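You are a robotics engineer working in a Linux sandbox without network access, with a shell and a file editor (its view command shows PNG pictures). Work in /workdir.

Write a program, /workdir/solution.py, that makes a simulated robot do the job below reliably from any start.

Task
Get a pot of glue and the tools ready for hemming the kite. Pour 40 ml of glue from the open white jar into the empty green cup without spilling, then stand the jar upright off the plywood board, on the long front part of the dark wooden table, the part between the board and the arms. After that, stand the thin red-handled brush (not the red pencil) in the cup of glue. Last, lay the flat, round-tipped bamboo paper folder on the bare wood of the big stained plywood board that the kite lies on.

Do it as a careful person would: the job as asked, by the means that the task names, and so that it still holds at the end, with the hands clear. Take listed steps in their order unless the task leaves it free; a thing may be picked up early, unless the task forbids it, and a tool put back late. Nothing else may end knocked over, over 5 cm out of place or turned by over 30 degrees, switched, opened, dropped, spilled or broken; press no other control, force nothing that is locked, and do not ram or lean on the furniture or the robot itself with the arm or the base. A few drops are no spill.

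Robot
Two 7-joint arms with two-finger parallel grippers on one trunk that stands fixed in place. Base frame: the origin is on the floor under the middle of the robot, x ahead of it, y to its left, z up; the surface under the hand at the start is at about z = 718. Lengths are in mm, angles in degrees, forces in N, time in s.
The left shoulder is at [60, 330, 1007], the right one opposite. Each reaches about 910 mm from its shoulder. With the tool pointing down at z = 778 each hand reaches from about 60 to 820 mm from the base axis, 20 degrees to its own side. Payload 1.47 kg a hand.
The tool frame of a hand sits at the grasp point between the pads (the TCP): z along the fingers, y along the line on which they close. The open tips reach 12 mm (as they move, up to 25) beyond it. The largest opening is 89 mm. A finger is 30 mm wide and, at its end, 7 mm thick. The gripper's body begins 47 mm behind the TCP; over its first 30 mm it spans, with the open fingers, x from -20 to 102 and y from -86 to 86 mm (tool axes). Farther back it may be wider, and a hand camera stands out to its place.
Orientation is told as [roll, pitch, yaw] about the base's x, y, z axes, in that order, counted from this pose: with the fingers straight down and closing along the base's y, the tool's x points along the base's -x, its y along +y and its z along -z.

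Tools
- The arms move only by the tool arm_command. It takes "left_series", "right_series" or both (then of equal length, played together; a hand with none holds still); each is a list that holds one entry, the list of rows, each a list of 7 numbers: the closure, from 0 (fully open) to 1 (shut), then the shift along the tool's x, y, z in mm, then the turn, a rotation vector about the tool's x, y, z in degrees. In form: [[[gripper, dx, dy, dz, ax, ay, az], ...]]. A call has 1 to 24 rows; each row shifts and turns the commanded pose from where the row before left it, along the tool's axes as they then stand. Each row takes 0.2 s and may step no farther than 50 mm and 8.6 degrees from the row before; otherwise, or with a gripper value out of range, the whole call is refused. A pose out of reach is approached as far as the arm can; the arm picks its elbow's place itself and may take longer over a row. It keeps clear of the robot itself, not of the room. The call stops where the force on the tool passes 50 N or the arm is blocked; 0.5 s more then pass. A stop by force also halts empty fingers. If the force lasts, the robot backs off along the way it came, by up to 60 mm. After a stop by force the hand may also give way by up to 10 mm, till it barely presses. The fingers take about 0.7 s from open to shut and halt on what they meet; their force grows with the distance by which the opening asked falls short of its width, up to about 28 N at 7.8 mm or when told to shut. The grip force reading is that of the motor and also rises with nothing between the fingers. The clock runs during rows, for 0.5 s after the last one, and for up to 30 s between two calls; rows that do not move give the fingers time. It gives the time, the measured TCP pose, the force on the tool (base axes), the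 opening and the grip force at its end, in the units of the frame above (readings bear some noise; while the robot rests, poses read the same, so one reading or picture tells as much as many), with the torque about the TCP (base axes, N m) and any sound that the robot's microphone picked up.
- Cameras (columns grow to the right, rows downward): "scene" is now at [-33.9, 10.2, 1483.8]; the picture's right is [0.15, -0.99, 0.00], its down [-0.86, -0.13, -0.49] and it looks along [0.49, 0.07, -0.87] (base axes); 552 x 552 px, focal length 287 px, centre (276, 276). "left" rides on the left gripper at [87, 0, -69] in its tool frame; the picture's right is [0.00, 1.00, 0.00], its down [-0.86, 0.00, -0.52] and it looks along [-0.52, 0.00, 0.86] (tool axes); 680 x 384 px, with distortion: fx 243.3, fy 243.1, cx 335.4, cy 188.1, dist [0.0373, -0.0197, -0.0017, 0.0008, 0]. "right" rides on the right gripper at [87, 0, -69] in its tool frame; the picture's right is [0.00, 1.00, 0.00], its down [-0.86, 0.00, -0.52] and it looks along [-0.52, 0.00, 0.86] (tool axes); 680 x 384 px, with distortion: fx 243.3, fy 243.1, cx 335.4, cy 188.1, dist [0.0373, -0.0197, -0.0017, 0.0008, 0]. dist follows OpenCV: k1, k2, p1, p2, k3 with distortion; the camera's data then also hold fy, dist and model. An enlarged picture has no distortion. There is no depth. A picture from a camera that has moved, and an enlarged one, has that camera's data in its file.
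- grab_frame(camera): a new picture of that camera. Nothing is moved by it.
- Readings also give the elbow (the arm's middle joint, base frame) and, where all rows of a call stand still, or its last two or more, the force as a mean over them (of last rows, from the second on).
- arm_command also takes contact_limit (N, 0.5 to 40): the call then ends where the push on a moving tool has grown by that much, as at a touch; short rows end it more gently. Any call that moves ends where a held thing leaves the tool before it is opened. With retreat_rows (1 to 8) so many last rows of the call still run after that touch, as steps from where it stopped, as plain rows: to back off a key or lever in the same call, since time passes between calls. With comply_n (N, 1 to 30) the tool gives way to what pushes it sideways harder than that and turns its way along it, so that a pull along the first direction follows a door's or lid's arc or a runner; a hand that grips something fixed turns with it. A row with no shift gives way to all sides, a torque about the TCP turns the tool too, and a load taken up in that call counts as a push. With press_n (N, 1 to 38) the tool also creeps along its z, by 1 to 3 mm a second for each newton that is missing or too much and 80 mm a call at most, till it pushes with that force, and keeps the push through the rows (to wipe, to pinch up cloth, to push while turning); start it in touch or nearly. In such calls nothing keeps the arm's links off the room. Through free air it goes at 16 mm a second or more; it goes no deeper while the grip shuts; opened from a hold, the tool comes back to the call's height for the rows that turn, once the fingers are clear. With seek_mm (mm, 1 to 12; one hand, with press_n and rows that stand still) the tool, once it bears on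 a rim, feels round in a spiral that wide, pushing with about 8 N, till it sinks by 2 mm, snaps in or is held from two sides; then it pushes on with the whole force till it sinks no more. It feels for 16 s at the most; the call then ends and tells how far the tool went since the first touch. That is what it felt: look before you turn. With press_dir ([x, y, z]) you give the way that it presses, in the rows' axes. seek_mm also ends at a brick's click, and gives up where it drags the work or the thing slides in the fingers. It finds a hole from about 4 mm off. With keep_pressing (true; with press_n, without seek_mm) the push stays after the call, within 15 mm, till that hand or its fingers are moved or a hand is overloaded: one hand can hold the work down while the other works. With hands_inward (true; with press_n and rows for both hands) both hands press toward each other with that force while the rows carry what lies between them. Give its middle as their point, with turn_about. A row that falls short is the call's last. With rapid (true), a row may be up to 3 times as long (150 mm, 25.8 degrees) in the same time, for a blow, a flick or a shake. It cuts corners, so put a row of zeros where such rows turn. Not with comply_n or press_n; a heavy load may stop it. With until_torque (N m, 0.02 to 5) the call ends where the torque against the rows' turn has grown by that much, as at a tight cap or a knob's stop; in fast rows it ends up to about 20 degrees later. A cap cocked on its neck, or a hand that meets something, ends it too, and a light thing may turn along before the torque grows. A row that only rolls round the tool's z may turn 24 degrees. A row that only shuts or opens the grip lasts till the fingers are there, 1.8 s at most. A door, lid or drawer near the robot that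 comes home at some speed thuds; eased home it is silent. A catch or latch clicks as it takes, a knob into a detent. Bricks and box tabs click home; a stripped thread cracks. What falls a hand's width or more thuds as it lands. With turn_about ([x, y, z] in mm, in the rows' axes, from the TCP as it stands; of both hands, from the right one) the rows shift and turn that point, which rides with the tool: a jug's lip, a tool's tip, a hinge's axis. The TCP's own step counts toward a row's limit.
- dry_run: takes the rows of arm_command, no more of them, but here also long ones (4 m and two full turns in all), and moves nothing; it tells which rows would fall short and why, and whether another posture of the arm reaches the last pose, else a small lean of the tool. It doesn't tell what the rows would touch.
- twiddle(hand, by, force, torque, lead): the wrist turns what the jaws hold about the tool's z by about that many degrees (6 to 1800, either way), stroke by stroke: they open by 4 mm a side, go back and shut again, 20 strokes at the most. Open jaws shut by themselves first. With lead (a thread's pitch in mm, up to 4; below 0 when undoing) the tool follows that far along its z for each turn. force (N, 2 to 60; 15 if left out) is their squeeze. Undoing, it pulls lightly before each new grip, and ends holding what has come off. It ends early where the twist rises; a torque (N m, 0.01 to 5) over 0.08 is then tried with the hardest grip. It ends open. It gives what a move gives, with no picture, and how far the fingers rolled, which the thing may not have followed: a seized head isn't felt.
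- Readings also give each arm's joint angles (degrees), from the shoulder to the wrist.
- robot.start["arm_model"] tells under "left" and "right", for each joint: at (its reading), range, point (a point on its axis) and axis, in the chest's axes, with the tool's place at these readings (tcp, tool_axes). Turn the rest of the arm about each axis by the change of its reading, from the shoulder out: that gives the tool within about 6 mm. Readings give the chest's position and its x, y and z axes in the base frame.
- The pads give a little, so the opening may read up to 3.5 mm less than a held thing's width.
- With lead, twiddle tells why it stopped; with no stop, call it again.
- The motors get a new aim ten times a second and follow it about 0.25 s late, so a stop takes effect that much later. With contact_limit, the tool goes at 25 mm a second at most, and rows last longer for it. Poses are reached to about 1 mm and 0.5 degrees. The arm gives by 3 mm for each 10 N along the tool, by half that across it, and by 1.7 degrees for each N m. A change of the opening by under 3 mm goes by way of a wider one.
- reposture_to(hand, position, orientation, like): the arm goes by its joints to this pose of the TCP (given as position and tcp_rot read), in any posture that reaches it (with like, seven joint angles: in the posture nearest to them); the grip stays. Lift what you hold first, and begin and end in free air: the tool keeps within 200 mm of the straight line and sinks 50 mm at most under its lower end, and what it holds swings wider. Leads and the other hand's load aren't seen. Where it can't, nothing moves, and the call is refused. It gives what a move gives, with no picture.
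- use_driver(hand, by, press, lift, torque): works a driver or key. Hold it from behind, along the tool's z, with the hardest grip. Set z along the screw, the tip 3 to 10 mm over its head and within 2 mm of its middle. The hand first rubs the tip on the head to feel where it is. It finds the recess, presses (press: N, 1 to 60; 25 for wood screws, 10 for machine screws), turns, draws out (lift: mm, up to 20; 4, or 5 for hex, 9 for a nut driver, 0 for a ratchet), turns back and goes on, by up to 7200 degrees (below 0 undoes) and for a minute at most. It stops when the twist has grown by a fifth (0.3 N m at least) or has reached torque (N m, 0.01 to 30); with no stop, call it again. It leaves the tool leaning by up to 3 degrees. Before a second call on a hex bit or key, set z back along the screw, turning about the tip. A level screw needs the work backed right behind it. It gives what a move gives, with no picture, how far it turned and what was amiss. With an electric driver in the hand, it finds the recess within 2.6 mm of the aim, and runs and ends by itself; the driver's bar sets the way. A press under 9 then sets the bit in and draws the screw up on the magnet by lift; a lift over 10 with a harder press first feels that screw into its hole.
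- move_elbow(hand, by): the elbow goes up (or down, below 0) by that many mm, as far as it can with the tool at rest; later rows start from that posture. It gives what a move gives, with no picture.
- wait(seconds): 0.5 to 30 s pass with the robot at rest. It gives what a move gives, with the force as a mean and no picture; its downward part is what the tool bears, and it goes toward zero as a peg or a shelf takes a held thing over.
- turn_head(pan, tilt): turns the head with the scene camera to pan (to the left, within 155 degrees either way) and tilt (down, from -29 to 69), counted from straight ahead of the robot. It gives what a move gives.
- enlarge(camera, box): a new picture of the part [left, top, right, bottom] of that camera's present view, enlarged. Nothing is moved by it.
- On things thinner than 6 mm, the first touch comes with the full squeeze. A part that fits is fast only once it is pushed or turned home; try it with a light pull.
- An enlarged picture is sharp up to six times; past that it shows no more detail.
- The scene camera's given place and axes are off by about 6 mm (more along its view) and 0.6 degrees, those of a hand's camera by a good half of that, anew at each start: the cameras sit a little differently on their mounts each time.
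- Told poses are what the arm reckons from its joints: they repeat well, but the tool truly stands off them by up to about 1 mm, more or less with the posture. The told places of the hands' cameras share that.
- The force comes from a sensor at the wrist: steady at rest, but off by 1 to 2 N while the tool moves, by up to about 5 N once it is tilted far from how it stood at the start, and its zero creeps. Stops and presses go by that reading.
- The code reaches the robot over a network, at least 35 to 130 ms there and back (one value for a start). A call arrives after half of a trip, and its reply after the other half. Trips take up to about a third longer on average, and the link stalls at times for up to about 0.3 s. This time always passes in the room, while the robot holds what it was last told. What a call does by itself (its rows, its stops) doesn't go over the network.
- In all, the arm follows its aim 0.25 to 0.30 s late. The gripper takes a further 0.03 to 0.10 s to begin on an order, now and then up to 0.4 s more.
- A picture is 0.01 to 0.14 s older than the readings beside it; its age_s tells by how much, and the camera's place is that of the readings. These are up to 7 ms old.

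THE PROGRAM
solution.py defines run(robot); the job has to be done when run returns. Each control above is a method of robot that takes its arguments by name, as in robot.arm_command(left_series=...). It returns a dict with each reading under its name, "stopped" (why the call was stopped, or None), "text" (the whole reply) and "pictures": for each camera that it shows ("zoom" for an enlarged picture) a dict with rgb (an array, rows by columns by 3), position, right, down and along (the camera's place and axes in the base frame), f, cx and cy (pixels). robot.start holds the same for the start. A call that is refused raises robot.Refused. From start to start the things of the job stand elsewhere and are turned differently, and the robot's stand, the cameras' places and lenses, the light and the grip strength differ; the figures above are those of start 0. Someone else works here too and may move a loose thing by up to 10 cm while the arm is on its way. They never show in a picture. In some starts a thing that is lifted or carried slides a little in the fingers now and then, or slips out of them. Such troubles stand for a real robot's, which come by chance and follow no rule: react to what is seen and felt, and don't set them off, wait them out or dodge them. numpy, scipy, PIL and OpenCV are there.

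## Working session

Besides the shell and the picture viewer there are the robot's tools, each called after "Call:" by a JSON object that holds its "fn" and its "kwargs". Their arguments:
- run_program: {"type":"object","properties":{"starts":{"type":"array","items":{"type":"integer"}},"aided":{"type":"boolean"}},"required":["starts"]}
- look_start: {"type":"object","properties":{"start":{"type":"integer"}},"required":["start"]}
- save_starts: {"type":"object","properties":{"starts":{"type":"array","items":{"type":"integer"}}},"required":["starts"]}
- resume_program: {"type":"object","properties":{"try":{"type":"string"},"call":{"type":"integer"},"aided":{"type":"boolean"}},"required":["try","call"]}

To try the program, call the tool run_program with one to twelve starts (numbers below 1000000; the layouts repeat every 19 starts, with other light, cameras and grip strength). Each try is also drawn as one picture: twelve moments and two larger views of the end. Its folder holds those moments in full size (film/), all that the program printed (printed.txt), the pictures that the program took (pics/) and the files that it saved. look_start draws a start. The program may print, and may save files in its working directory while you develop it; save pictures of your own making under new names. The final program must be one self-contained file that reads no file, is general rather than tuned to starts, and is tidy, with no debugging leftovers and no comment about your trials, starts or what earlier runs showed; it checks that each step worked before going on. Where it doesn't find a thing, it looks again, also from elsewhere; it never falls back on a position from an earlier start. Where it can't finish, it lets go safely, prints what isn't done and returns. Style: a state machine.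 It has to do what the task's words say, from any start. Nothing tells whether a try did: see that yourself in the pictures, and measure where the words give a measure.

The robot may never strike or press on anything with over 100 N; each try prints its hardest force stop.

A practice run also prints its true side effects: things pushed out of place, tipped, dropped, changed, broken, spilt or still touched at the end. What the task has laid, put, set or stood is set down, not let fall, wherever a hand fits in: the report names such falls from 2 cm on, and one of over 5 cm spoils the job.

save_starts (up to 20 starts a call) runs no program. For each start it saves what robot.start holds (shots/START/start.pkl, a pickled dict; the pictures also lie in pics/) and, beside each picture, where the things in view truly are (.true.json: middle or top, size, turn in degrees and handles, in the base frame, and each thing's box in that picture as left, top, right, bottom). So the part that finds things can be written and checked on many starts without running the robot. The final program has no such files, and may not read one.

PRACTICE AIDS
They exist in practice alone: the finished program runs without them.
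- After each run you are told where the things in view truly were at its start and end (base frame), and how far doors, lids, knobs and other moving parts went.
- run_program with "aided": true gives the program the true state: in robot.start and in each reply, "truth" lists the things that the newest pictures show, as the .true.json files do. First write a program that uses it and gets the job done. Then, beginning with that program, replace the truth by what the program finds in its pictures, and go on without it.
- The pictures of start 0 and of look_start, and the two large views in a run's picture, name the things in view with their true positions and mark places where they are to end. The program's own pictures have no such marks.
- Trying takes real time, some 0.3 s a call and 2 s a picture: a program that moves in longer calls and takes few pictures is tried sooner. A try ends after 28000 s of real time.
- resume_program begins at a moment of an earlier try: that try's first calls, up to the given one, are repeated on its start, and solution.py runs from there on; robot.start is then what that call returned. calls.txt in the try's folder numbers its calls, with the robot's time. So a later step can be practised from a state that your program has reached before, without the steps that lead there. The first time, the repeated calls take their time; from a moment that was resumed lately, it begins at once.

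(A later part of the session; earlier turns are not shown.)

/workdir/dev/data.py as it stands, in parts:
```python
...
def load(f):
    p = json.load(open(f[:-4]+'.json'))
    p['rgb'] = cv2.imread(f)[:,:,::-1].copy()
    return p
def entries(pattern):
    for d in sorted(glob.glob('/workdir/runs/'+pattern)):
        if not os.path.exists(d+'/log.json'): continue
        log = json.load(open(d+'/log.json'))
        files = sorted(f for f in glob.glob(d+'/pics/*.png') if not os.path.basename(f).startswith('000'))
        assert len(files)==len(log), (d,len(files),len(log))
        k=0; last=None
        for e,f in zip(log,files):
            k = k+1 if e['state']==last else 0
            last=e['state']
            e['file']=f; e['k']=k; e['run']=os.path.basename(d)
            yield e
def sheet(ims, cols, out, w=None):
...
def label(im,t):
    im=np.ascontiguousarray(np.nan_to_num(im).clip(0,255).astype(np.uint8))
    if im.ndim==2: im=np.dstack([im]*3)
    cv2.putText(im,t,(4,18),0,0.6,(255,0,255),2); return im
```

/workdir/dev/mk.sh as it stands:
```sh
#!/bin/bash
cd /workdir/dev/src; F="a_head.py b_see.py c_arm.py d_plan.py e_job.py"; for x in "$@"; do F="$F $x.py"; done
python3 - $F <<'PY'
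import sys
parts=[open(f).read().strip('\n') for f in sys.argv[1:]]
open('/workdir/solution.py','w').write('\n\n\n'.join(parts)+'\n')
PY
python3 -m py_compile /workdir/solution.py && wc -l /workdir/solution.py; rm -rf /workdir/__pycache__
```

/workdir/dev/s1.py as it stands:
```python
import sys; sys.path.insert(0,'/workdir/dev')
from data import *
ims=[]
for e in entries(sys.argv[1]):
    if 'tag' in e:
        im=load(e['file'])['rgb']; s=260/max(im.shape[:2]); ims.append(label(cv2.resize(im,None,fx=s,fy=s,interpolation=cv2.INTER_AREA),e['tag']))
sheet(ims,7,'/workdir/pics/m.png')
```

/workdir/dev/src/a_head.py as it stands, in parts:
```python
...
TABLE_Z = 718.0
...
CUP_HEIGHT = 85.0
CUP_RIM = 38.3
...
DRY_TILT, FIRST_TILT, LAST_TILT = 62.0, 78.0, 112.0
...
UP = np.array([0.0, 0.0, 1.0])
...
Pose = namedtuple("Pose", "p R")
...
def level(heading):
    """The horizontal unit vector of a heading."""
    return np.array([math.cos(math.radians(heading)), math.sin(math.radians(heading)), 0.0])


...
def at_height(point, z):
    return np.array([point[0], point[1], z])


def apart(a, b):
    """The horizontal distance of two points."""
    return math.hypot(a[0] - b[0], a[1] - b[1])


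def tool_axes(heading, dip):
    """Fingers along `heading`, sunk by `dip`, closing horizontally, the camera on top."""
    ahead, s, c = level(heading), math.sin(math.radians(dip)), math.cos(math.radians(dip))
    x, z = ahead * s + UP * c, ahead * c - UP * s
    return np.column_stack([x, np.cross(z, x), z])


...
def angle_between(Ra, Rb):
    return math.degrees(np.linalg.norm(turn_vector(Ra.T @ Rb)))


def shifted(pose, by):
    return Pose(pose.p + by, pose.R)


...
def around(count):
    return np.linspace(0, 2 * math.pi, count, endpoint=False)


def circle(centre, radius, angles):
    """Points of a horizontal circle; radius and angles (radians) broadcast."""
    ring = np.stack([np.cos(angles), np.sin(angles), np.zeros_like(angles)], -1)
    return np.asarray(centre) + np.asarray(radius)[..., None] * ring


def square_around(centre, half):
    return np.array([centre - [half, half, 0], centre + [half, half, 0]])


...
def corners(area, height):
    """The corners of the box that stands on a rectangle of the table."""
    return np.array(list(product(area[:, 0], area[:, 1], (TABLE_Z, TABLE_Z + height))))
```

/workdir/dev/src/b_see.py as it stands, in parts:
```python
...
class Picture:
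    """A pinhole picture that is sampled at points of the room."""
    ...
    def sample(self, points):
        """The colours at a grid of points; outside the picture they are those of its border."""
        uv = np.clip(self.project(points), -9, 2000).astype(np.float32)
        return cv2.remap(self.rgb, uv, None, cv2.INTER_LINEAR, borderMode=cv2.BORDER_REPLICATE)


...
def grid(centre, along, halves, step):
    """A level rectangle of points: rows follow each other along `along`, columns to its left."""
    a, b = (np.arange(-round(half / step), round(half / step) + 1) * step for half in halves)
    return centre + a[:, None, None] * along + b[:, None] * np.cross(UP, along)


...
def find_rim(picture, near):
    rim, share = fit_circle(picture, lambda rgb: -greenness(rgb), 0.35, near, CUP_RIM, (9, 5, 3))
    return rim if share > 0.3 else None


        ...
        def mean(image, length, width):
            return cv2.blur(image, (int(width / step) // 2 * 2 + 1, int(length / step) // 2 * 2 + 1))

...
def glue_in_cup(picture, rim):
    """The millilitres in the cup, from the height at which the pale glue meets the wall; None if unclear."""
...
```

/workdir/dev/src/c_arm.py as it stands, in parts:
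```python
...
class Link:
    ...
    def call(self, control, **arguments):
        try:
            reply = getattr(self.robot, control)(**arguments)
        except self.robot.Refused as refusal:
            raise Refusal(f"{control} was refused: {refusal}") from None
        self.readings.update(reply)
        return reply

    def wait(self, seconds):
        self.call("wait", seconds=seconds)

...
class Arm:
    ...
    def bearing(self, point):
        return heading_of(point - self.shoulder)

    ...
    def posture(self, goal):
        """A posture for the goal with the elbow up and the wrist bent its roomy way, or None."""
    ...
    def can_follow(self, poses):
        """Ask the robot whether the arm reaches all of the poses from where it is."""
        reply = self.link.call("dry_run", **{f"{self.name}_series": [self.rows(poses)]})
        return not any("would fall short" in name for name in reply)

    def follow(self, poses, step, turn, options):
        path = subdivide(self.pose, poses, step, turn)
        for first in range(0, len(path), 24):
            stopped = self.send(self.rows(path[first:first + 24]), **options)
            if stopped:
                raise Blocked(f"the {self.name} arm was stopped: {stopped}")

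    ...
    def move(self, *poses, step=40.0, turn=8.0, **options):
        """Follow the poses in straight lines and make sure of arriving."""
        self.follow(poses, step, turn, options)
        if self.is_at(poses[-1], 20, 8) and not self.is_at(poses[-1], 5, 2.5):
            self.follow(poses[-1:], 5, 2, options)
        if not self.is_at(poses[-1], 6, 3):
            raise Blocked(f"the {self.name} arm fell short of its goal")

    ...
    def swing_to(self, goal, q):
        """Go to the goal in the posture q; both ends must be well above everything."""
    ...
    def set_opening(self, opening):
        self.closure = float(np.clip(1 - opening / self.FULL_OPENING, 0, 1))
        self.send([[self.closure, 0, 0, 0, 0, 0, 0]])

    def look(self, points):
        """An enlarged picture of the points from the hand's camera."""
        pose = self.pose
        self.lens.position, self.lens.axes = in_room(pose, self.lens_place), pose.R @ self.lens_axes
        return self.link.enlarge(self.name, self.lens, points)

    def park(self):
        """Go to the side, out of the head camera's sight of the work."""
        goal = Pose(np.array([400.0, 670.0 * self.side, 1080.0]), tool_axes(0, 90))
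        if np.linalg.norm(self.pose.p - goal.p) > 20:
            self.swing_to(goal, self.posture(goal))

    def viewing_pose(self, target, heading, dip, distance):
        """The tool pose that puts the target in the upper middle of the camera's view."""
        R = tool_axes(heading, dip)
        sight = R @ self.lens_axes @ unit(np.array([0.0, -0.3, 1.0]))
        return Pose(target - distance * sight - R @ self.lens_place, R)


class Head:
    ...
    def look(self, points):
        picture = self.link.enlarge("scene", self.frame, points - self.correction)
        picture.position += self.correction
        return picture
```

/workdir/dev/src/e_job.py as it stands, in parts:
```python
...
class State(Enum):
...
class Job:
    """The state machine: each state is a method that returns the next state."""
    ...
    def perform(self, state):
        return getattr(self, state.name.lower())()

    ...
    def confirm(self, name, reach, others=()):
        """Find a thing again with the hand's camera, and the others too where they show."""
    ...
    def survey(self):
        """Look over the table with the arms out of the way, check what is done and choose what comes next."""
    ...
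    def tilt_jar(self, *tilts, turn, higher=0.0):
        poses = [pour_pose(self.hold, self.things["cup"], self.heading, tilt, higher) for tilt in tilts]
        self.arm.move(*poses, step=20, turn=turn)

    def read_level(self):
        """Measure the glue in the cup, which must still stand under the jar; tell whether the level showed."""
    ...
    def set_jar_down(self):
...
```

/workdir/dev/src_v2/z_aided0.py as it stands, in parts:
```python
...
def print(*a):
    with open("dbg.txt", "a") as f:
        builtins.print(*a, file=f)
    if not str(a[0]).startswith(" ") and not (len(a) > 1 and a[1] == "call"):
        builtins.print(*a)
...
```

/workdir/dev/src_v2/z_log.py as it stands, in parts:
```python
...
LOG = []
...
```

```bash
cd /workdir; cat > dev/src/z_exp2.py <<'EOF'
def weigh(job, tag, cycles=10):
    cup = job.things["cup"]
    arm = min(job.arms, key=lambda a: apart(a.shoulder, cup.at))
    job.arm = arm
    h = arm.bearing(cup.at)
    R = tool_axes(h, 90)
    top = Pose(cup.at + 240 * UP, R)
    arm.swing_to(top, arm.posture(top))
    arm.set_opening(89)
    cup = job.confirm("cup", 60)
    arm.move(Pose(cup.at + 160 * UP, R))
    cup = job.confirm("cup", 30)
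    views = []
    for turn, dip in ((0, 90), (0, 82), (35, 84), (-35, 84)):
        pose = arm.viewing_pose(cup.at + 60 * UP, h + turn, dip, 230)
        if pose.p[2] > TABLE_Z + 125 and arm.can_follow([pose]):
            arm.move(pose)
            P = arm.look(circle(cup.at + CUP_HEIGHT * UP, CUP_RIM + 10, around(12)))
            rim = find_rim(P, cup.at + CUP_HEIGHT * UP)
            g = None if rim is None else glue_in_cup(P, rim)
            LOG[-1]["tag"] = f"V{tag} {g and round(g, 1)}"
            d = P.position - rim
            views.append((round(math.degrees(math.atan2(apart(P.position, rim), d[2]))), g and round(g, 1)))
    arm.move(Pose(cup.at + 160 * UP, R))
    grasp = Pose(cup.at + 80 * UP, R)
    arm.move(grasp, step=10, contact_limit=4)
    def F():
        job.link.wait(0.6)
        r = job.link.call("wait", seconds=1.5)
        return r[arm.name + "_mean force"][2]
    seq = [F()]
    for k in range(cycles):
        arm.set_opening(66)
        arm.move(shifted(grasp, 8 * UP), step=4)
        seq.append(F())
        arm.move(shifted(grasp, 0.3 * UP), step=3)
        arm.set_opening(84)
        seq.append(F())
    seq = np.array(seq)
    w = seq[1::2] - (seq[:-1:2] + seq[2::2]) / 2
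    print("W", tag, "g", round(-w.mean() / 0.00981, 1), "+-", round(w.std() / 0.00981 / math.sqrt(cycles), 1), "rest", round(job.glue, 1))
    print("V", tag, str(views))
    print("  seq", seq.tolist())
    arm.set_opening(89)
    arm.move(top)
def run(robot):
    global JOB, GLUE_ML
    JOB = job = Job(robot)
    job.survey()
    weigh(job, "0")
    for target in (18, 40, 70):
        GLUE_ML = target
        job.done["glue"] = job.done["jar"] = False
        job.state = State.SURVEY
        while not job.done["jar"]:
            try:
                job.state = job.perform(job.state)
            except Setback as s:
                print("setback", s)
                job.tries["x"] += 1
                if job.tries["x"] > 4:
                    return
                job.state = State.RECOVER
            if job.state in (State.DONE, State.GIVE_UP):
                return
        job.survey()
        weigh(job, str(target))
EOF
dev/mk.sh z_log z_exp2
```

```text
1756 /workdir/solution.py
```

Call:
{"fn": "run_program", "kwargs": {"starts": [0], "aided": true}}

```text
start 0: the program crashed; ended at 822 s after 645 calls; force stops 0; side effects: rinse cup is still touched; picture: runs/017_start0/film.png
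truly, at the start (base frame, mm): glue jar middle [719.0, 20.0, 766.0], turned 116.0 degrees; rinse cup middle [528.0, 60.0, 761.0], turned 35.0 degrees; bench front leaf top [375.0, 98.0, 718.0], turned -90.0 degrees; glue brush middle [677.0, -249.0, 723.0], turned -84.0 degrees; bamboo paper folder middle [488.0, -126.0, 721.0], turned -5.0 degrees; plywood work board top [910.0, -180.0, 720.0], turned -90.0 degrees; paper offcut middle [490.0, -287.0, 720.0], its own corners [[468.0, -248.0, 718.0], [478.0, -300.0, 722.0], [507.0, -330.0, 718.0], [499.0, -226.0, 718.0]], 100% lying open; paper offcut middle [522.0, -253.0, 719.0], its own corners [[500.0, -223.0, 718.0], [469.0, -245.0, 718.0], [558.0, -286.0, 718.0], [555.0, -253.0, 718.0]], 100% lying open; paper offcut middle [552.0, -220.0, 719.0], its own corners [[532.0, -207.0, 723.0], [535.0, -244.0, 719.0], [567.0, -255.0, 718.0], [568.0, -195.0, 718.0]], 100% lying open; paper offcut middle [485.0, -358.0, 720.0], its own corners [[449.0, -344.0, 718.0], [460.0, -370.0, 718.0], [494.0, -373.0, 721.0], [518.0, -345.0, 718.0]], 100% lying open
truly, at the end (base frame, mm): glue jar middle [384.0, 286.0, 764.0], turned 150.0 degrees; rinse cup middle [525.0, 53.0, 761.0], turned 46.0 degrees; bench front leaf top [375.0, 98.0, 718.0], turned -90.0 degrees; glue brush middle [677.0, -249.0, 723.0], turned -84.0 degrees; bamboo paper folder middle [488.0, -126.0, 721.0], turned -5.0 degrees; plywood work board top [910.0, -180.0, 720.0], turned -90.0 degrees; paper scrap middle [713.0, -67.0, 721.0], its own corners [[700.0, -62.0, 720.0], [715.0, -80.0, 720.0], [724.0, -74.0, 720.0], [712.0, -53.0, 720.0]], 100% lying open; paper offcut middle [552.0, -220.0, 719.0], its own corners [[532.0, -207.0, 723.0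], [535.0, -244.0, 719.0], [567.0, -255.0, 718.0], [568.0, -195.0, 718.0]], 100% lying open; paper offcut middle [522.0, -253.0, 719.0], its own corners [[500.0, -223.0, 718.0], [469.0, -245.0, 718.0], [558.0, -286.0, 718.0], [555.0, -253.0, 718.0]], 100% lying open; paper offcut middle [490.0, -287.0, 720.0], its own corners [[468.0, -248.0, 718.0], [478.0, -300.0, 722.0], [507.0, -330.0, 718.0], [499.0, -226.0, 718.0]], 100% lying open; paper offcut middle [547.0, -314.0, 720.0], its own corners [[542.0, -289.0, 718.0], [533.0, -330.0, 718.0], [558.0, -323.0, 720.0], [559.0, -303.0, 718.0]], 100% lying open; glue jar cap middle [903.0, -23.0, 727.0], turned -90.0 degrees; paper offcut middle [523.0, -335.0, 720.0], its own corners [[502.0, -327.0, 719.0], [507.0, -337.0, 719.0], [545.0, -349.0, 718.0], [531.0, -328.0, 718.0]], 100% lying open; paper offcut middle [485.0, -358.0, 720.0], its own corners [[449.0, -344.0, 718.0], [460.0, -370.0, 718.0], [494.0, -373.0, 721.0], [518.0, -345.0, 718.0]], 100% lying open; line spool middle [505.0, -428.0, 738.0], turned -70.0 degrees; stirring stick middle [958.0, 104.0, 810.0], turned 147.0 degrees
W 0 g 41.4 +- 2.1 rest 0.0
V 0 [(18, 0.0), (9, 0.0), (10, 0.0), (11, 0.0)]
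W 18 g 77.8 +- 4.0 rest 34.1
V 18 [(17, np.float64(38.4)), (9, np.float64(34.7)), (10, np.float64(33.5)), (11, np.float64(35
W 40 g 81.9 +- 3.5 rest 44.9
V 40 [(18, np.float64(44.5)), (9, np.float64(43.6)), (11, np.float64(43.7)), (11, np.float64(44
Traceback (most recent call last):
  File "solution.py", line 1756, in run
    weigh(job, str(target))
    ~~~~~^^^^^^^^^^^^^^^^^^
  File "solution.py", line 1725, in weigh
    arm.move(shifted(grasp, 0.3 * UP), step=3)
    ~~~~~~~~^^^^^^^^^^^^^^^^^^^^^^^^^^^^^^^^^^
  File "solution.py", line 802, in move
    raise Blocked(f"the {self.name} arm fell short of its goal")
<run_path>.Blocked: the left arm fell short of its goal
```

```bash
cd /workdir; grep -E "seq|level|^W|^V|stop" runs/017_start0/dbg.txt | cut -c1-260; python3 dev/s1.py 017_start0
```

```text
W 0 g 41.4 +- 2.1 rest 0.0
V 0 [(18, 0.0), (9, 0.0), (10, 0.0), (11, 0.0)]
  seq [0.09, -0.34, 0.03, -0.18, 0.15, -0.27, 0.13, -0.43, -0.14, -0.48, 0.07, -0.31, 0.03, -0.51, -0.01, -0.28, 0.16, -0.42, -0.06, -0.5, -0.13]
   level 143 BRING_JAR tilt 0.0 true 59 ml 0.2 True hold [ 51.    0.  -20.6] 22.0
   level 148 POUR tilt 76.5 true 74 ml 0.1 True hold [ 51.    0.  -20.6] 22.0
   level 152 POUR tilt 76.1 true 78 ml 0.1 True hold [ 45.3  -1.1 -21.1] 25.0
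   level 156 POUR tilt 80.6 true 81 ml 0.0 True hold [ 45.3  -1.1 -21.1] 25.0
   level 160 POUR tilt 85.1 true 85 ml 8.6 True hold [ 45.3  -1.1 -21.1] 25.0
   level 164 POUR tilt 87.8 true 88 ml 22.3 True hold [ 45.3  -1.1 -21.1] 25.0
   level 167 CHECK_LEVEL tilt 87.8 true 62 ml 34.1 True hold [ 45.3  -1.1 -21.1] 25.0
   stop 175 arm_command stopped in row 17 (right hand): the force on the tool changed by as much as [387.2, 254.6, 757.8] [0.2, 0.4, -0.1]
W 18 g 77.8 +- 4.0 rest 34.1
V 18 [(17, np.float64(38.4)), (9, np.float64(34.7)), (10, np.float64(33.5)), (11, np.float64(35.0))]
  seq [-0.45, -1.25, -0.71, -1.26, -0.54, -1.36, -0.49, -1.43, -0.6, -1.29, -0.58, -1.57, -0.58, -1.37, -0.71, -1.28, -0.64, -1.56, -0.68, -1.44, -0.85]
   level 323 BRING_JAR tilt 87.8 true 62 ml 33.8 True hold [ 51.    0.  -20.6] 22.0
   level 328 POUR tilt 83.7 true 84 ml 33.2 True hold [ 51.    0.  -20.6] 22.0
   level 332 POUR tilt 85.8 true 86 ml 32.9 True hold [ 51.    0.  -20.6] 22.0
   level 336 POUR tilt 87.9 true 88 ml 32.7 True hold [ 51.    0.  -20.6] 22.0
   level 340 POUR tilt 90.1 true 90 ml 32.6 True hold [ 51.    0.  -20.6] 22.0
   level 344 POUR tilt 92.3 true 92 ml 32.3 True hold [ 51.    0.  -20.6] 22.0
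   level 348 POUR tilt 94.5 true 95 ml 47.3 True hold [ 51.    0.  -20.6] 22.0
   level 351 CHECK_LEVEL tilt 94.5 true 62 ml 44.9 True hold [ 51.    0.  -20.6] 22.0
   stop 359 arm_command stopped in row 12 (right hand): the force on the tool changed by as much as [321.8, 158.2, 761.3] [0.1, 0.2, 0.2]
W 40 g 81.9 +- 3.5 rest 44.9
V 40 [(18, np.float64(44.5)), (9, np.float64(43.6)), (11, np.float64(43.7)), (11, np.float64(44.2))]
  seq [-0.57, -1.58, -0.7, -1.54, -0.76, -1.57, -0.7, -1.48, -0.76, -1.56, -0.69, -1.47, -0.67, -1.44, -0.71, -1.65, -0.61, -1.38, -0.66, -1.34, -0.86]
   level 506 BRING_JAR tilt 94.5 true 62 ml 44.6 True hold [ 51.    0.  -20.6] 22.0
   level 511 POUR tilt 94.5 true 95 ml 46.3 True hold [ 51.    0.  -20.6] 22.0
   level 515 POUR tilt 100.4 true 100 ml 46.7 True hold [ 51.    0.  -20.6] 22.0
   level 519 POUR tilt 106.1 true 106 ml 65.2 True hold [ 51.    0.  -20.6] 22.0
   level 523 POUR tilt 107.7 true 108 ml 73.7 True hold [ 51.    0.  -20.6] 22.0
   level 526 CHECK_LEVEL tilt 107.7 true 62 ml 75.1 True hold [ 51.    0.  -20.6] 22.0
   stop 534 arm_command stopped in row 15 (right hand): the force on the tool changed by as much as [385.2, 286.9, 756.6] [0.0, 0.2, 0.4]
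```

View /workdir/pics/m.png

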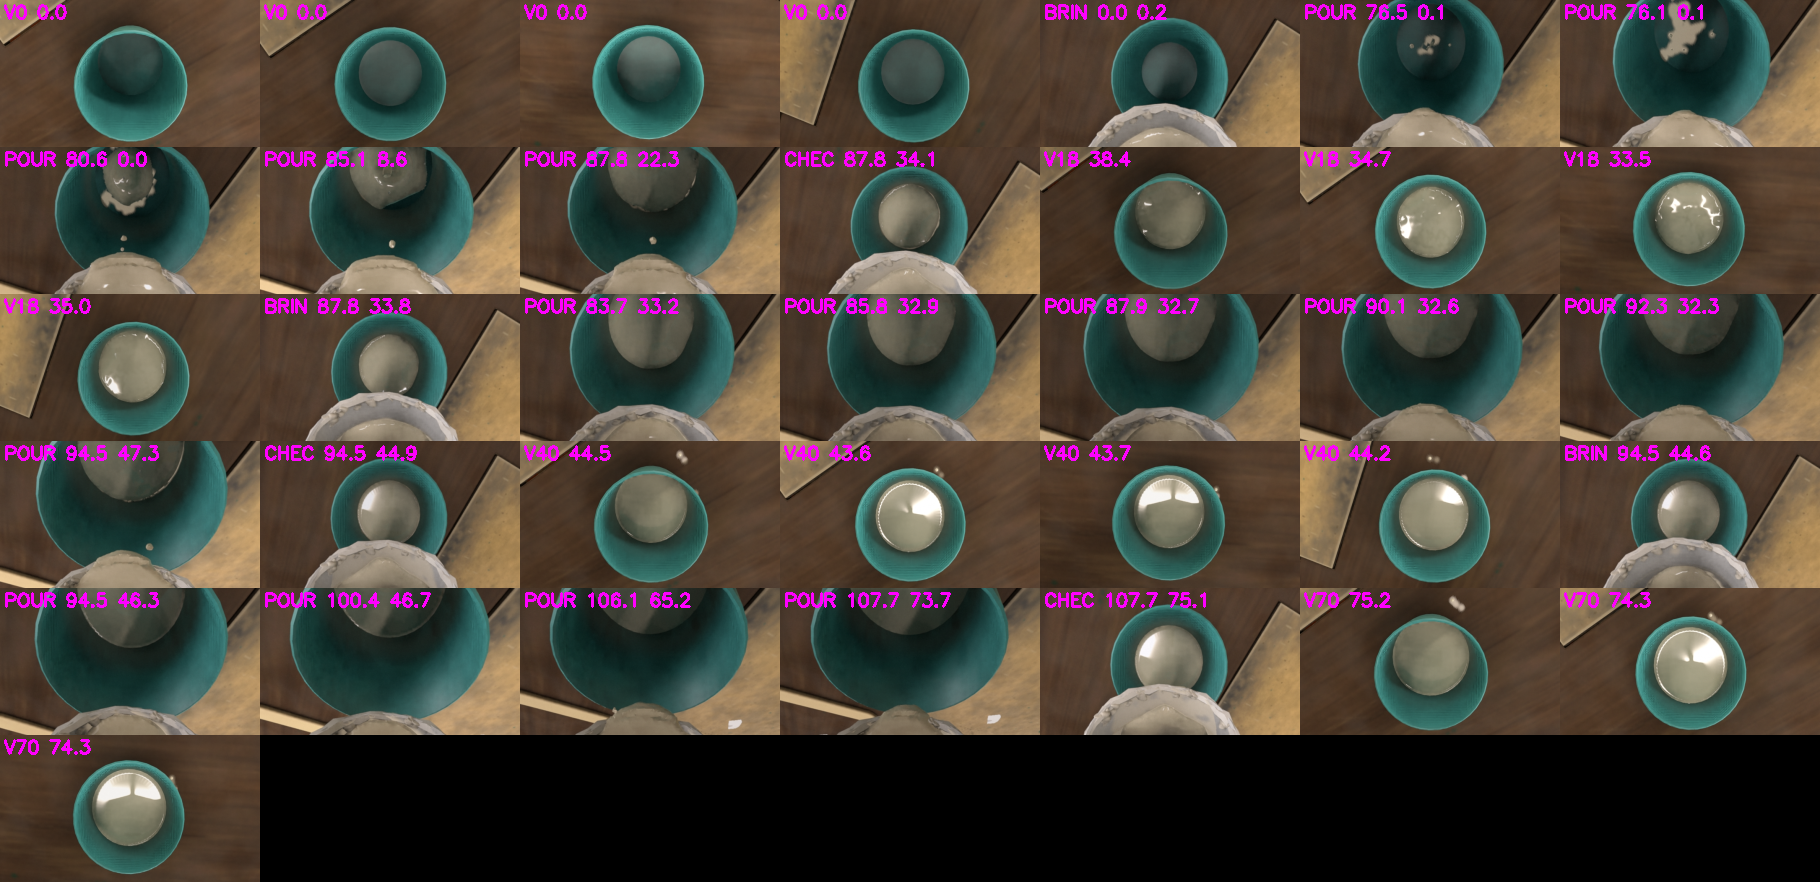

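```bash
cd /workdir; python3 - <<'EOF'
p='dev/src/z_exp2.py'; s=open(p).read()
s=s.replace('cycles=10','cycles=50').replace('(18, 40, 70)','(40, 80)')
s=s.replace('arm.move(shifted(grasp, 8 * UP), step=4)','arm.follow([shifted(grasp, 8 * UP)], 4, 8, {})').replace('arm.move(shifted(grasp, 0.3 * UP), step=3)','arm.follow([shifted(grasp, 0.3 * UP)], 3, 8, {})')
s=s.replace('g and round(g, 1)))\n','g and round(float(g), 1)))\n').replace('print("  seq", seq.tolist())','print("  seq", seq.tolist(), arm.pose.p - grasp.p, angle_between(arm.pose.R, grasp.R))')
s=s.replace('((0, 90), (0, 82), (35, 84), (-35, 84))','((0, 100), (0, 90), (0, 82), (0, 50), (30, 45))')
open(p,'w').write(s)
EOF
dev/mk.sh z_log z_exp2
```

```text
1756 /workdir/solution.py
```

Call:
{"fn": "run_program", "kwargs": {"starts": [0], "aided": true}}

```text
start 0: the program ran to its end; ended at 1906 s after 1439 calls; force stops 0; side effects: none; picture: runs/018_start0/film.png
truly, at the start (base frame, mm): glue jar middle [719.0, 20.0, 766.0], turned 116.0 degrees; rinse cup middle [528.0, 60.0, 761.0], turned 35.0 degrees; bench front leaf top [375.0, 98.0, 718.0], turned -90.0 degrees; glue brush middle [677.0, -249.0, 723.0], turned -84.0 degrees; bamboo paper folder middle [488.0, -126.0, 721.0], turned -5.0 degrees; plywood work board top [910.0, -180.0, 720.0], turned -90.0 degrees; paper offcut middle [490.0, -287.0, 720.0], its own corners [[468.0, -248.0, 718.0], [478.0, -300.0, 722.0], [507.0, -330.0, 718.0], [499.0, -226.0, 718.0]], 100% lying open; paper offcut middle [522.0, -253.0, 719.0], its own corners [[500.0, -223.0, 718.0], [469.0, -245.0, 718.0], [558.0, -286.0, 718.0], [555.0, -253.0, 718.0]], 100% lying open; paper offcut middle [552.0, -220.0, 719.0], its own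 corners [[532.0, -207.0, 723.0], [535.0, -244.0, 719.0], [567.0, -255.0, 718.0], [568.0, -195.0, 718.0]], 100% lying open; paper offcut middle [485.0, -358.0, 720.0], its own corners [[449.0, -344.0, 718.0], [460.0, -370.0, 718.0], [494.0, -373.0, 721.0], [518.0, -345.0, 718.0]], 100% lying open
truly, at the end (base frame, mm): glue jar middle [324.0, 153.0, 764.0], turned 159.0 degrees; rinse cup middle [524.0, 57.0, 761.0], turned 47.0 degrees; bench front leaf top [375.0, 98.0, 718.0], turned -90.0 degrees; glue brush middle [677.0, -249.0, 723.0], turned -84.0 degrees; bamboo paper folder middle [488.0, -126.0, 721.0], turned -5.0 degrees; plywood work board top [910.0, -180.0, 720.0], turned -90.0 degrees; paper scrap middle [713.0, -67.0, 721.0], its own corners [[700.0, -62.0, 720.0], [715.0, -80.0, 720.0], [724.0, -74.0, 720.0], [712.0, -53.0, 720.0]], 100% lying open; paper offcut middle [552.0, -220.0, 719.0], its own corners [[532.0, -207.0, 723.0], [535.0, -244.0, 719.0], [567.0, -255.0, 718.0], [568.0, -195.0, 718.0]], 100% lying open; paper offcut middle [522.0, -253.0, 719.0], its own corners [[500.0, -223.0, 718.0], [469.0, -245.0, 718.0], [558.0, -286.0, 718.0], [555.0, -253.0, 718.0]], 100% lying open; paper offcut middle [490.0, -287.0, 720.0], its own corners [[468.0, -248.0, 718.0], [478.0, -300.0, 722.0], [507.0, -330.0, 718.0], [499.0, -226.0, 718.0]], 100% lying open; line spool middle [505.0, -428.0, 738.0], turned -70.0 degrees; small open bag middle [505.0, -428.0, 734.0]; paper offcut middle [547.0, -314.0, 720.0], its own corners [[542.0, -289.0, 718.0], [533.0, -330.0, 718.0], [558.0, -323.0, 720.0], [559.0, -303.0, 718.0]], 100% lying open
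W 0 g 38.7 +- 1.5 rest 0.0
V 0 [(29, 0.0), (18, 0.0), (9, 0.0), (27, 1.3), (33, 1.5)]
W 40 g 74.7 +- 1.6 rest 42.6
V 40 [(29, 40.0), (18, 36.9), (9, 35.4), (27, 41.7), (33, 41.7)]
W 80 g 129.2 +- 1.9 rest 80.4
V 80 [(29, 79.5), (18, 79.1), (8, 78.1), (27, 80.9), (33, 81.5)]
```

```bash
cd /workdir; grep -E "level|^W|^V" runs/018_start0/dbg.txt | cut -c1-110; python3 - <<'EOF'
import re,numpy as np
for l in open('runs/018_start0/dbg.txt'):
    if l.startswith('  seq'):
        s=np.array(eval(l[l.index('['):l.index(']')+1])); w=-(s[1::2]-(s[:-1:2]+s[2::2])/2)/0.00981
        print(w.reshape(5,10).mean(1).round(1), l[l.index(']')+1:].strip())
EOF
python3 dev/s1.py 018_start0
```

```text
W 0 g 38.7 +- 1.5 rest 0.0
V 0 [(29, 0.0), (18, 0.0), (9, 0.0), (27, 1.3), (33, 1.5)]
   level 466 BRING_JAR tilt -3.5 true 60 ml 0.9 True hold [ 44.5   0.  -19.3] 23.5
   level 471 POUR tilt 78.0 true 76 ml 0.7 True hold [ 44.5   0.  -19.3] 23.5
   level 475 POUR tilt 84.0 true 82 ml 23.5 True hold [ 44.5   0.  -19.3] 23.5
   level 479 POUR tilt 88.2 true 86 ml 31.4 True hold [ 44.5   0.  -19.3] 23.5
   level 483 POUR tilt 90.7 true 89 ml 44.2 True hold [ 44.5   0.  -19.3] 23.5
   level 486 CHECK_LEVEL tilt 90.7 true 60 ml 42.6 True hold [ 44.5   0.  -19.3] 23.5
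W 40 g 74.7 +- 1.6 rest 42.6
V 40 [(29, 40.0), (18, 36.9), (9, 35.4), (27, 41.7), (33, 41.7)]
   level 965 BRING_JAR tilt 88.7 true 65 ml 41.1 True hold [ 45.9  -0.5 -18.5] 22.0
   level 970 POUR tilt 88.7 true 92 ml 45.4 True hold [ 45.9  -0.5 -18.5] 22.0
   level 974 POUR tilt 94.7 true 98 ml 50.8 True hold [ 45.9  -0.5 -18.5] 22.0
   level 978 POUR tilt 100.7 true 104 ml 68.8 True hold [ 45.9  -0.5 -18.5] 22.0
   level 982 POUR tilt 103.7 true 107 ml 69.3 True hold [ 45.9  -0.5 -18.5] 22.0
   level 986 POUR tilt 106.7 true 110 ml 76.7 True hold [ 45.9  -0.5 -18.5] 22.0
   level 990 POUR tilt 107.9 true 112 ml 85.6 True hold [ 45.9  -0.5 -18.5] 22.0
   level 993 CHECK_LEVEL tilt 107.9 true 65 ml 80.4 True hold [ 45.9  -0.5 -18.5] 22.0
W 80 g 129.2 +- 1.9 rest 80.4
V 80 [(29, 79.5), (18, 79.1), (8, 78.1), (27, 80.9), (33, 81.5)]
[36.6 41.  38.2 43.9 33.8] [ 0.49335242 -0.09054272  0.4       ] 0.2306371207870336
[75.1 74.8 68.1 75.5 79.8] [0.20274514 0.16058004 0.8       ] 0.4309546246110076
[137.  133.3 120.9 123.8 130.8] [0.34093206 0.02298826 0.6       ] 0.25880695080529836
```

View /workdir/pics/m.png

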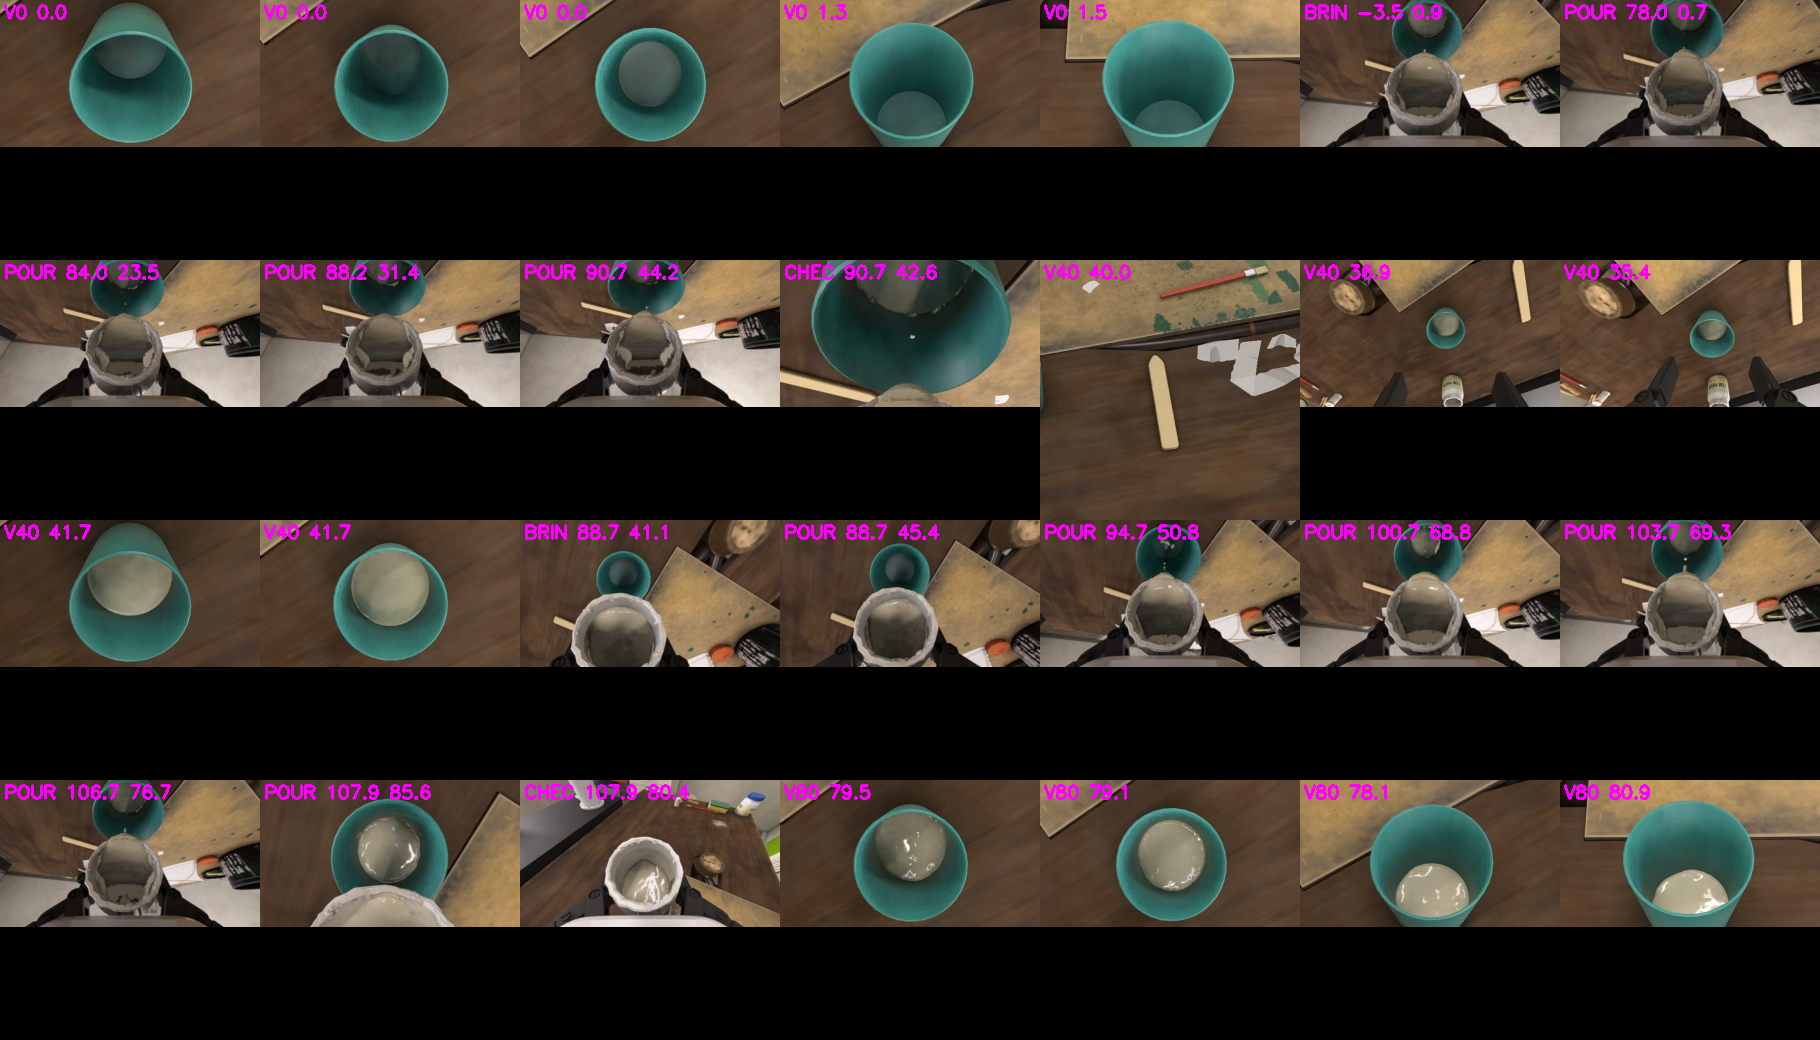

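```bash
cd /workdir; sed -i "s|files = sorted(f for f in glob.glob(d+'/pics/\*.png') if not os.path.basename(f).startswith('000'))|files = sorted((f for f in glob.glob(d+'/pics/*.png') if not os.path.basename(f).startswith('000')), key=lambda f:int(os.path.basename(f).split('_')[0]))|" dev/data.py; python3 - <<'EOF'
import sys; sys.path.insert(0,'/workdir/dev')
from data import *
ims=[]
for e in entries('018_start0'):
    if 'tag' in e and e['tag'][:3] in('V40','V80','CHE'):
        im=load(e['file'])['rgb']; s=400/max(im.shape[:2]); ims.append(label(cv2.resize(im,None,fx=s,fy=s,interpolation=cv2.INTER_AREA),e['tag']))
sheet(ims,4,'/workdir/pics/m.png')
EOF
stat -c '%y %n' runs/017_start0/solution.py runs/017_start0/film.png runs/018_start0/solution.py runs/018_start0/film.png dev/src/z_exp2.py
```

```text
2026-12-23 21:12:09.565082959 +0000 runs/017_start0/solution.py
1970-01-01 00:00:00.000000000 +0000 runs/017_start0/film.png
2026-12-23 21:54:13.011389332 +0000 runs/018_start0/solution.py
1970-01-01 00:00:00.000000000 +0000 runs/018_start0/film.png
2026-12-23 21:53:33.493293795 +0000 dev/src/z_exp2.py
```

View /workdir/pics/m.png

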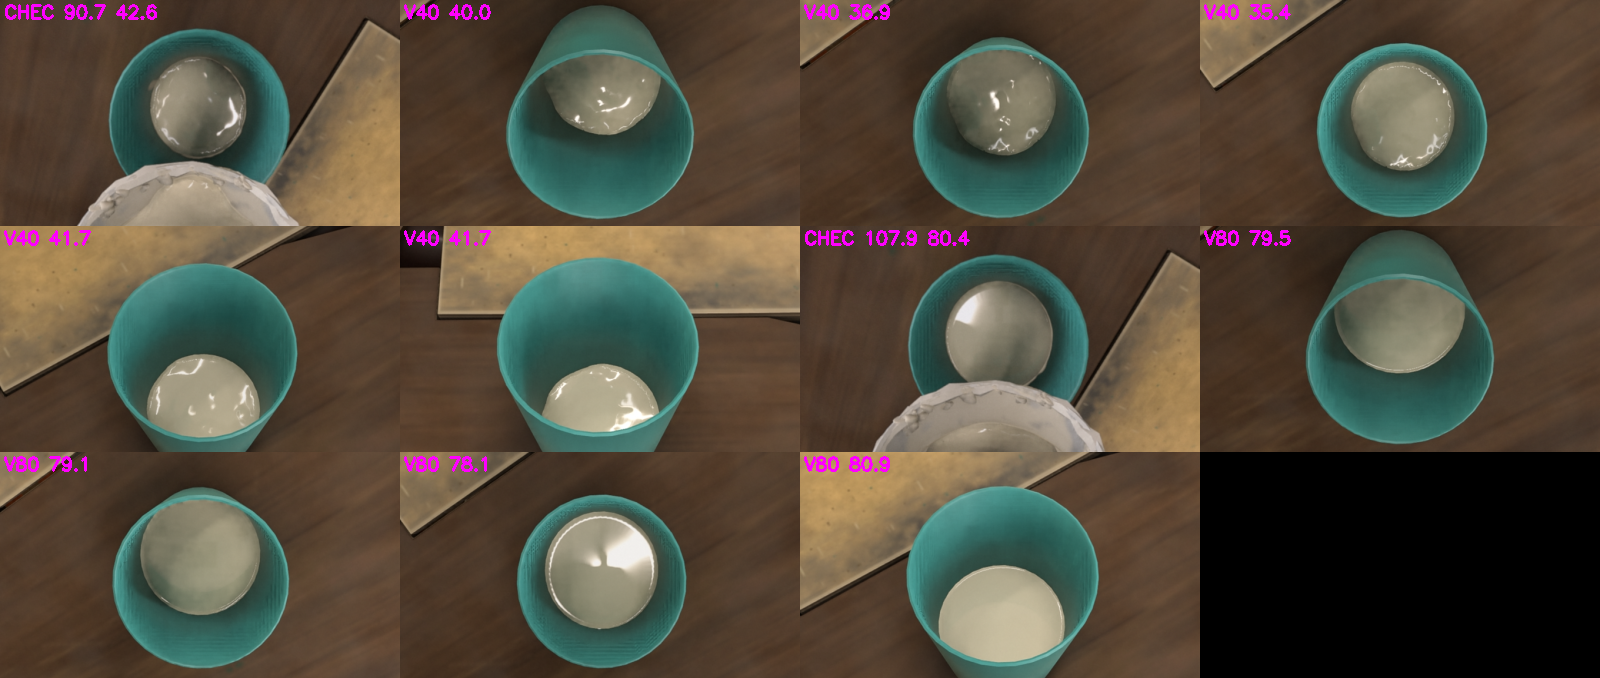

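```bash
cd /workdir; python3 - <<'EOF'
import sys; sys.path.insert(0,'/workdir/dev')
from data import *
exec(''.join(open('/workdir/dev/src/'+n+'.py').read() for n in ('a_head','b_see')))
ims=[]
for pat in ('009*','01[0-7]*'):
  for e in entries(pat):
    if 'tag' in e and e['tag'][:3]=='CHE' and e['truth']['cup']:
        P=Picture(load(e['file'])); c=np.array(e['truth']['cup']['centre'],float)
        rim=find_rim(P,at_height(c,TABLE_Z+CUP_HEIGHT))
        if rim is None: continue
        g=glue_in_cup(P,rim)
        if g is None or g>60: continue
        im=P.sample(grid(rim-67*UP,level(0),(38,38),0.42))
        ims.append((g,label(im*1.3,f"{g:.0f} {e['run'][1:3]}/{e['run'][9:]} {e['tag'].split()[1][:2]}")))
ims.sort(key=lambda t:t[0])
sheet([i for g,i in ims],10,'/workdir/pics/m.png')
EOF
```

```text
(no output)
```

View /workdir/pics/m.png

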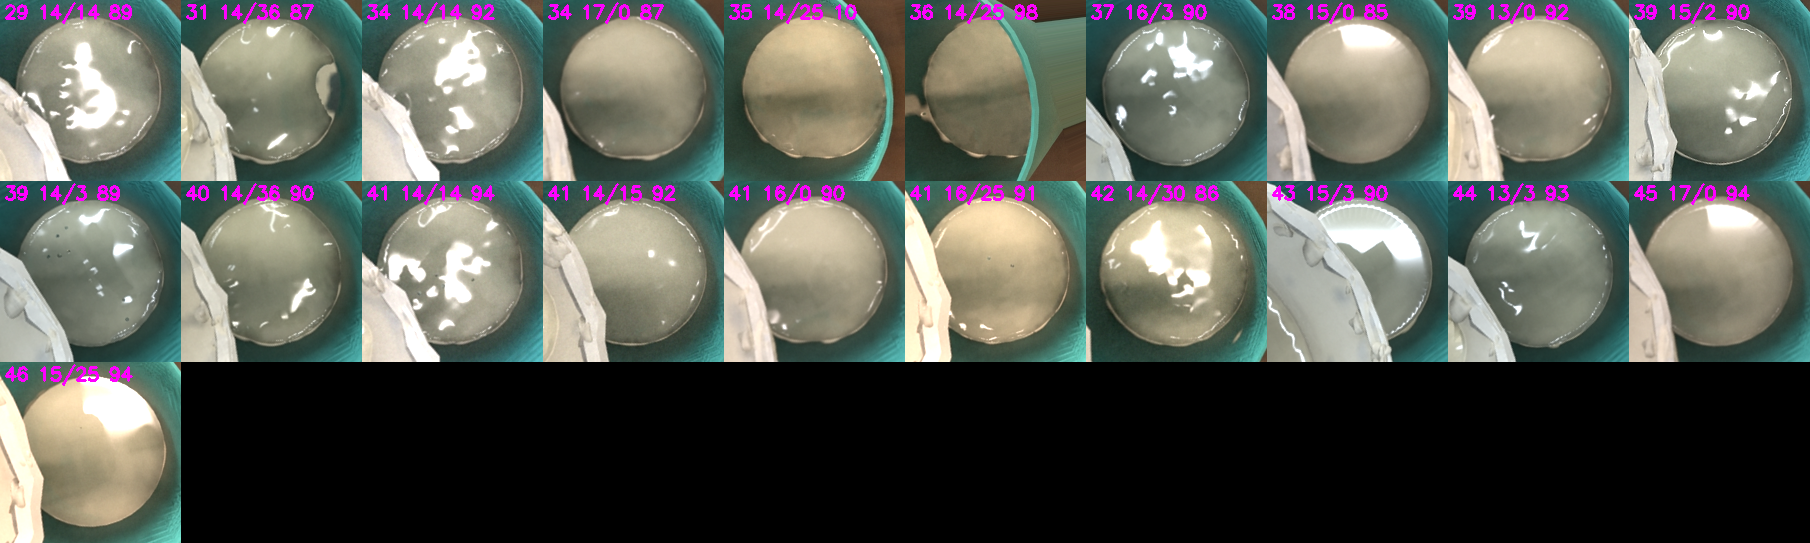

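```bash
cd /workdir; cat > dev/src/z_exp3.py <<'EOF'
def head_level(job):
    cup = job.things["cup"]
    P = job.head.look(corners(square_around(cup.at, 45), 90))
    rim = find_rim(P, cup.at + CUP_HEIGHT * UP)
    g = None if rim is None else glue_in_cup(P, rim)
    LOG[-1]["tag"] = f"HEAD {job.tilt:.1f} {g and round(g, 1)}"
    return g and round(float(g), 1)
def pour(self):
    self.tilt = 82.0
    for k in range(16):
        self.tilt_jar(70, 78, turn=4)
        self.tilt_jar(self.tilt, turn=2)
        self.link.wait(3)
        self.state = State.POUR
        self.read_level()
        a = self.glue
        self.tilt_jar(78, 70, DRY_TILT, turn=4)
        self.link.wait(1.5)
        self.state = State.CHECK_LEVEL
        self.read_level()
        print("  R", self.tilt, round(a, 1), round(self.glue, 1), head_level(self))
        if self.glue > 52:
            break
        self.tilt += 2 if self.glue < 25 else 1.2
    self.done["glue"] = True
    self.set_jar_down()
    self.arm.park()
    print("  R end", head_level(self))
    return State.DONE
Job.pour = pour
EOF
dev/mk.sh z_log z_exp3
```

```text
1719 /workdir/solution.py
```

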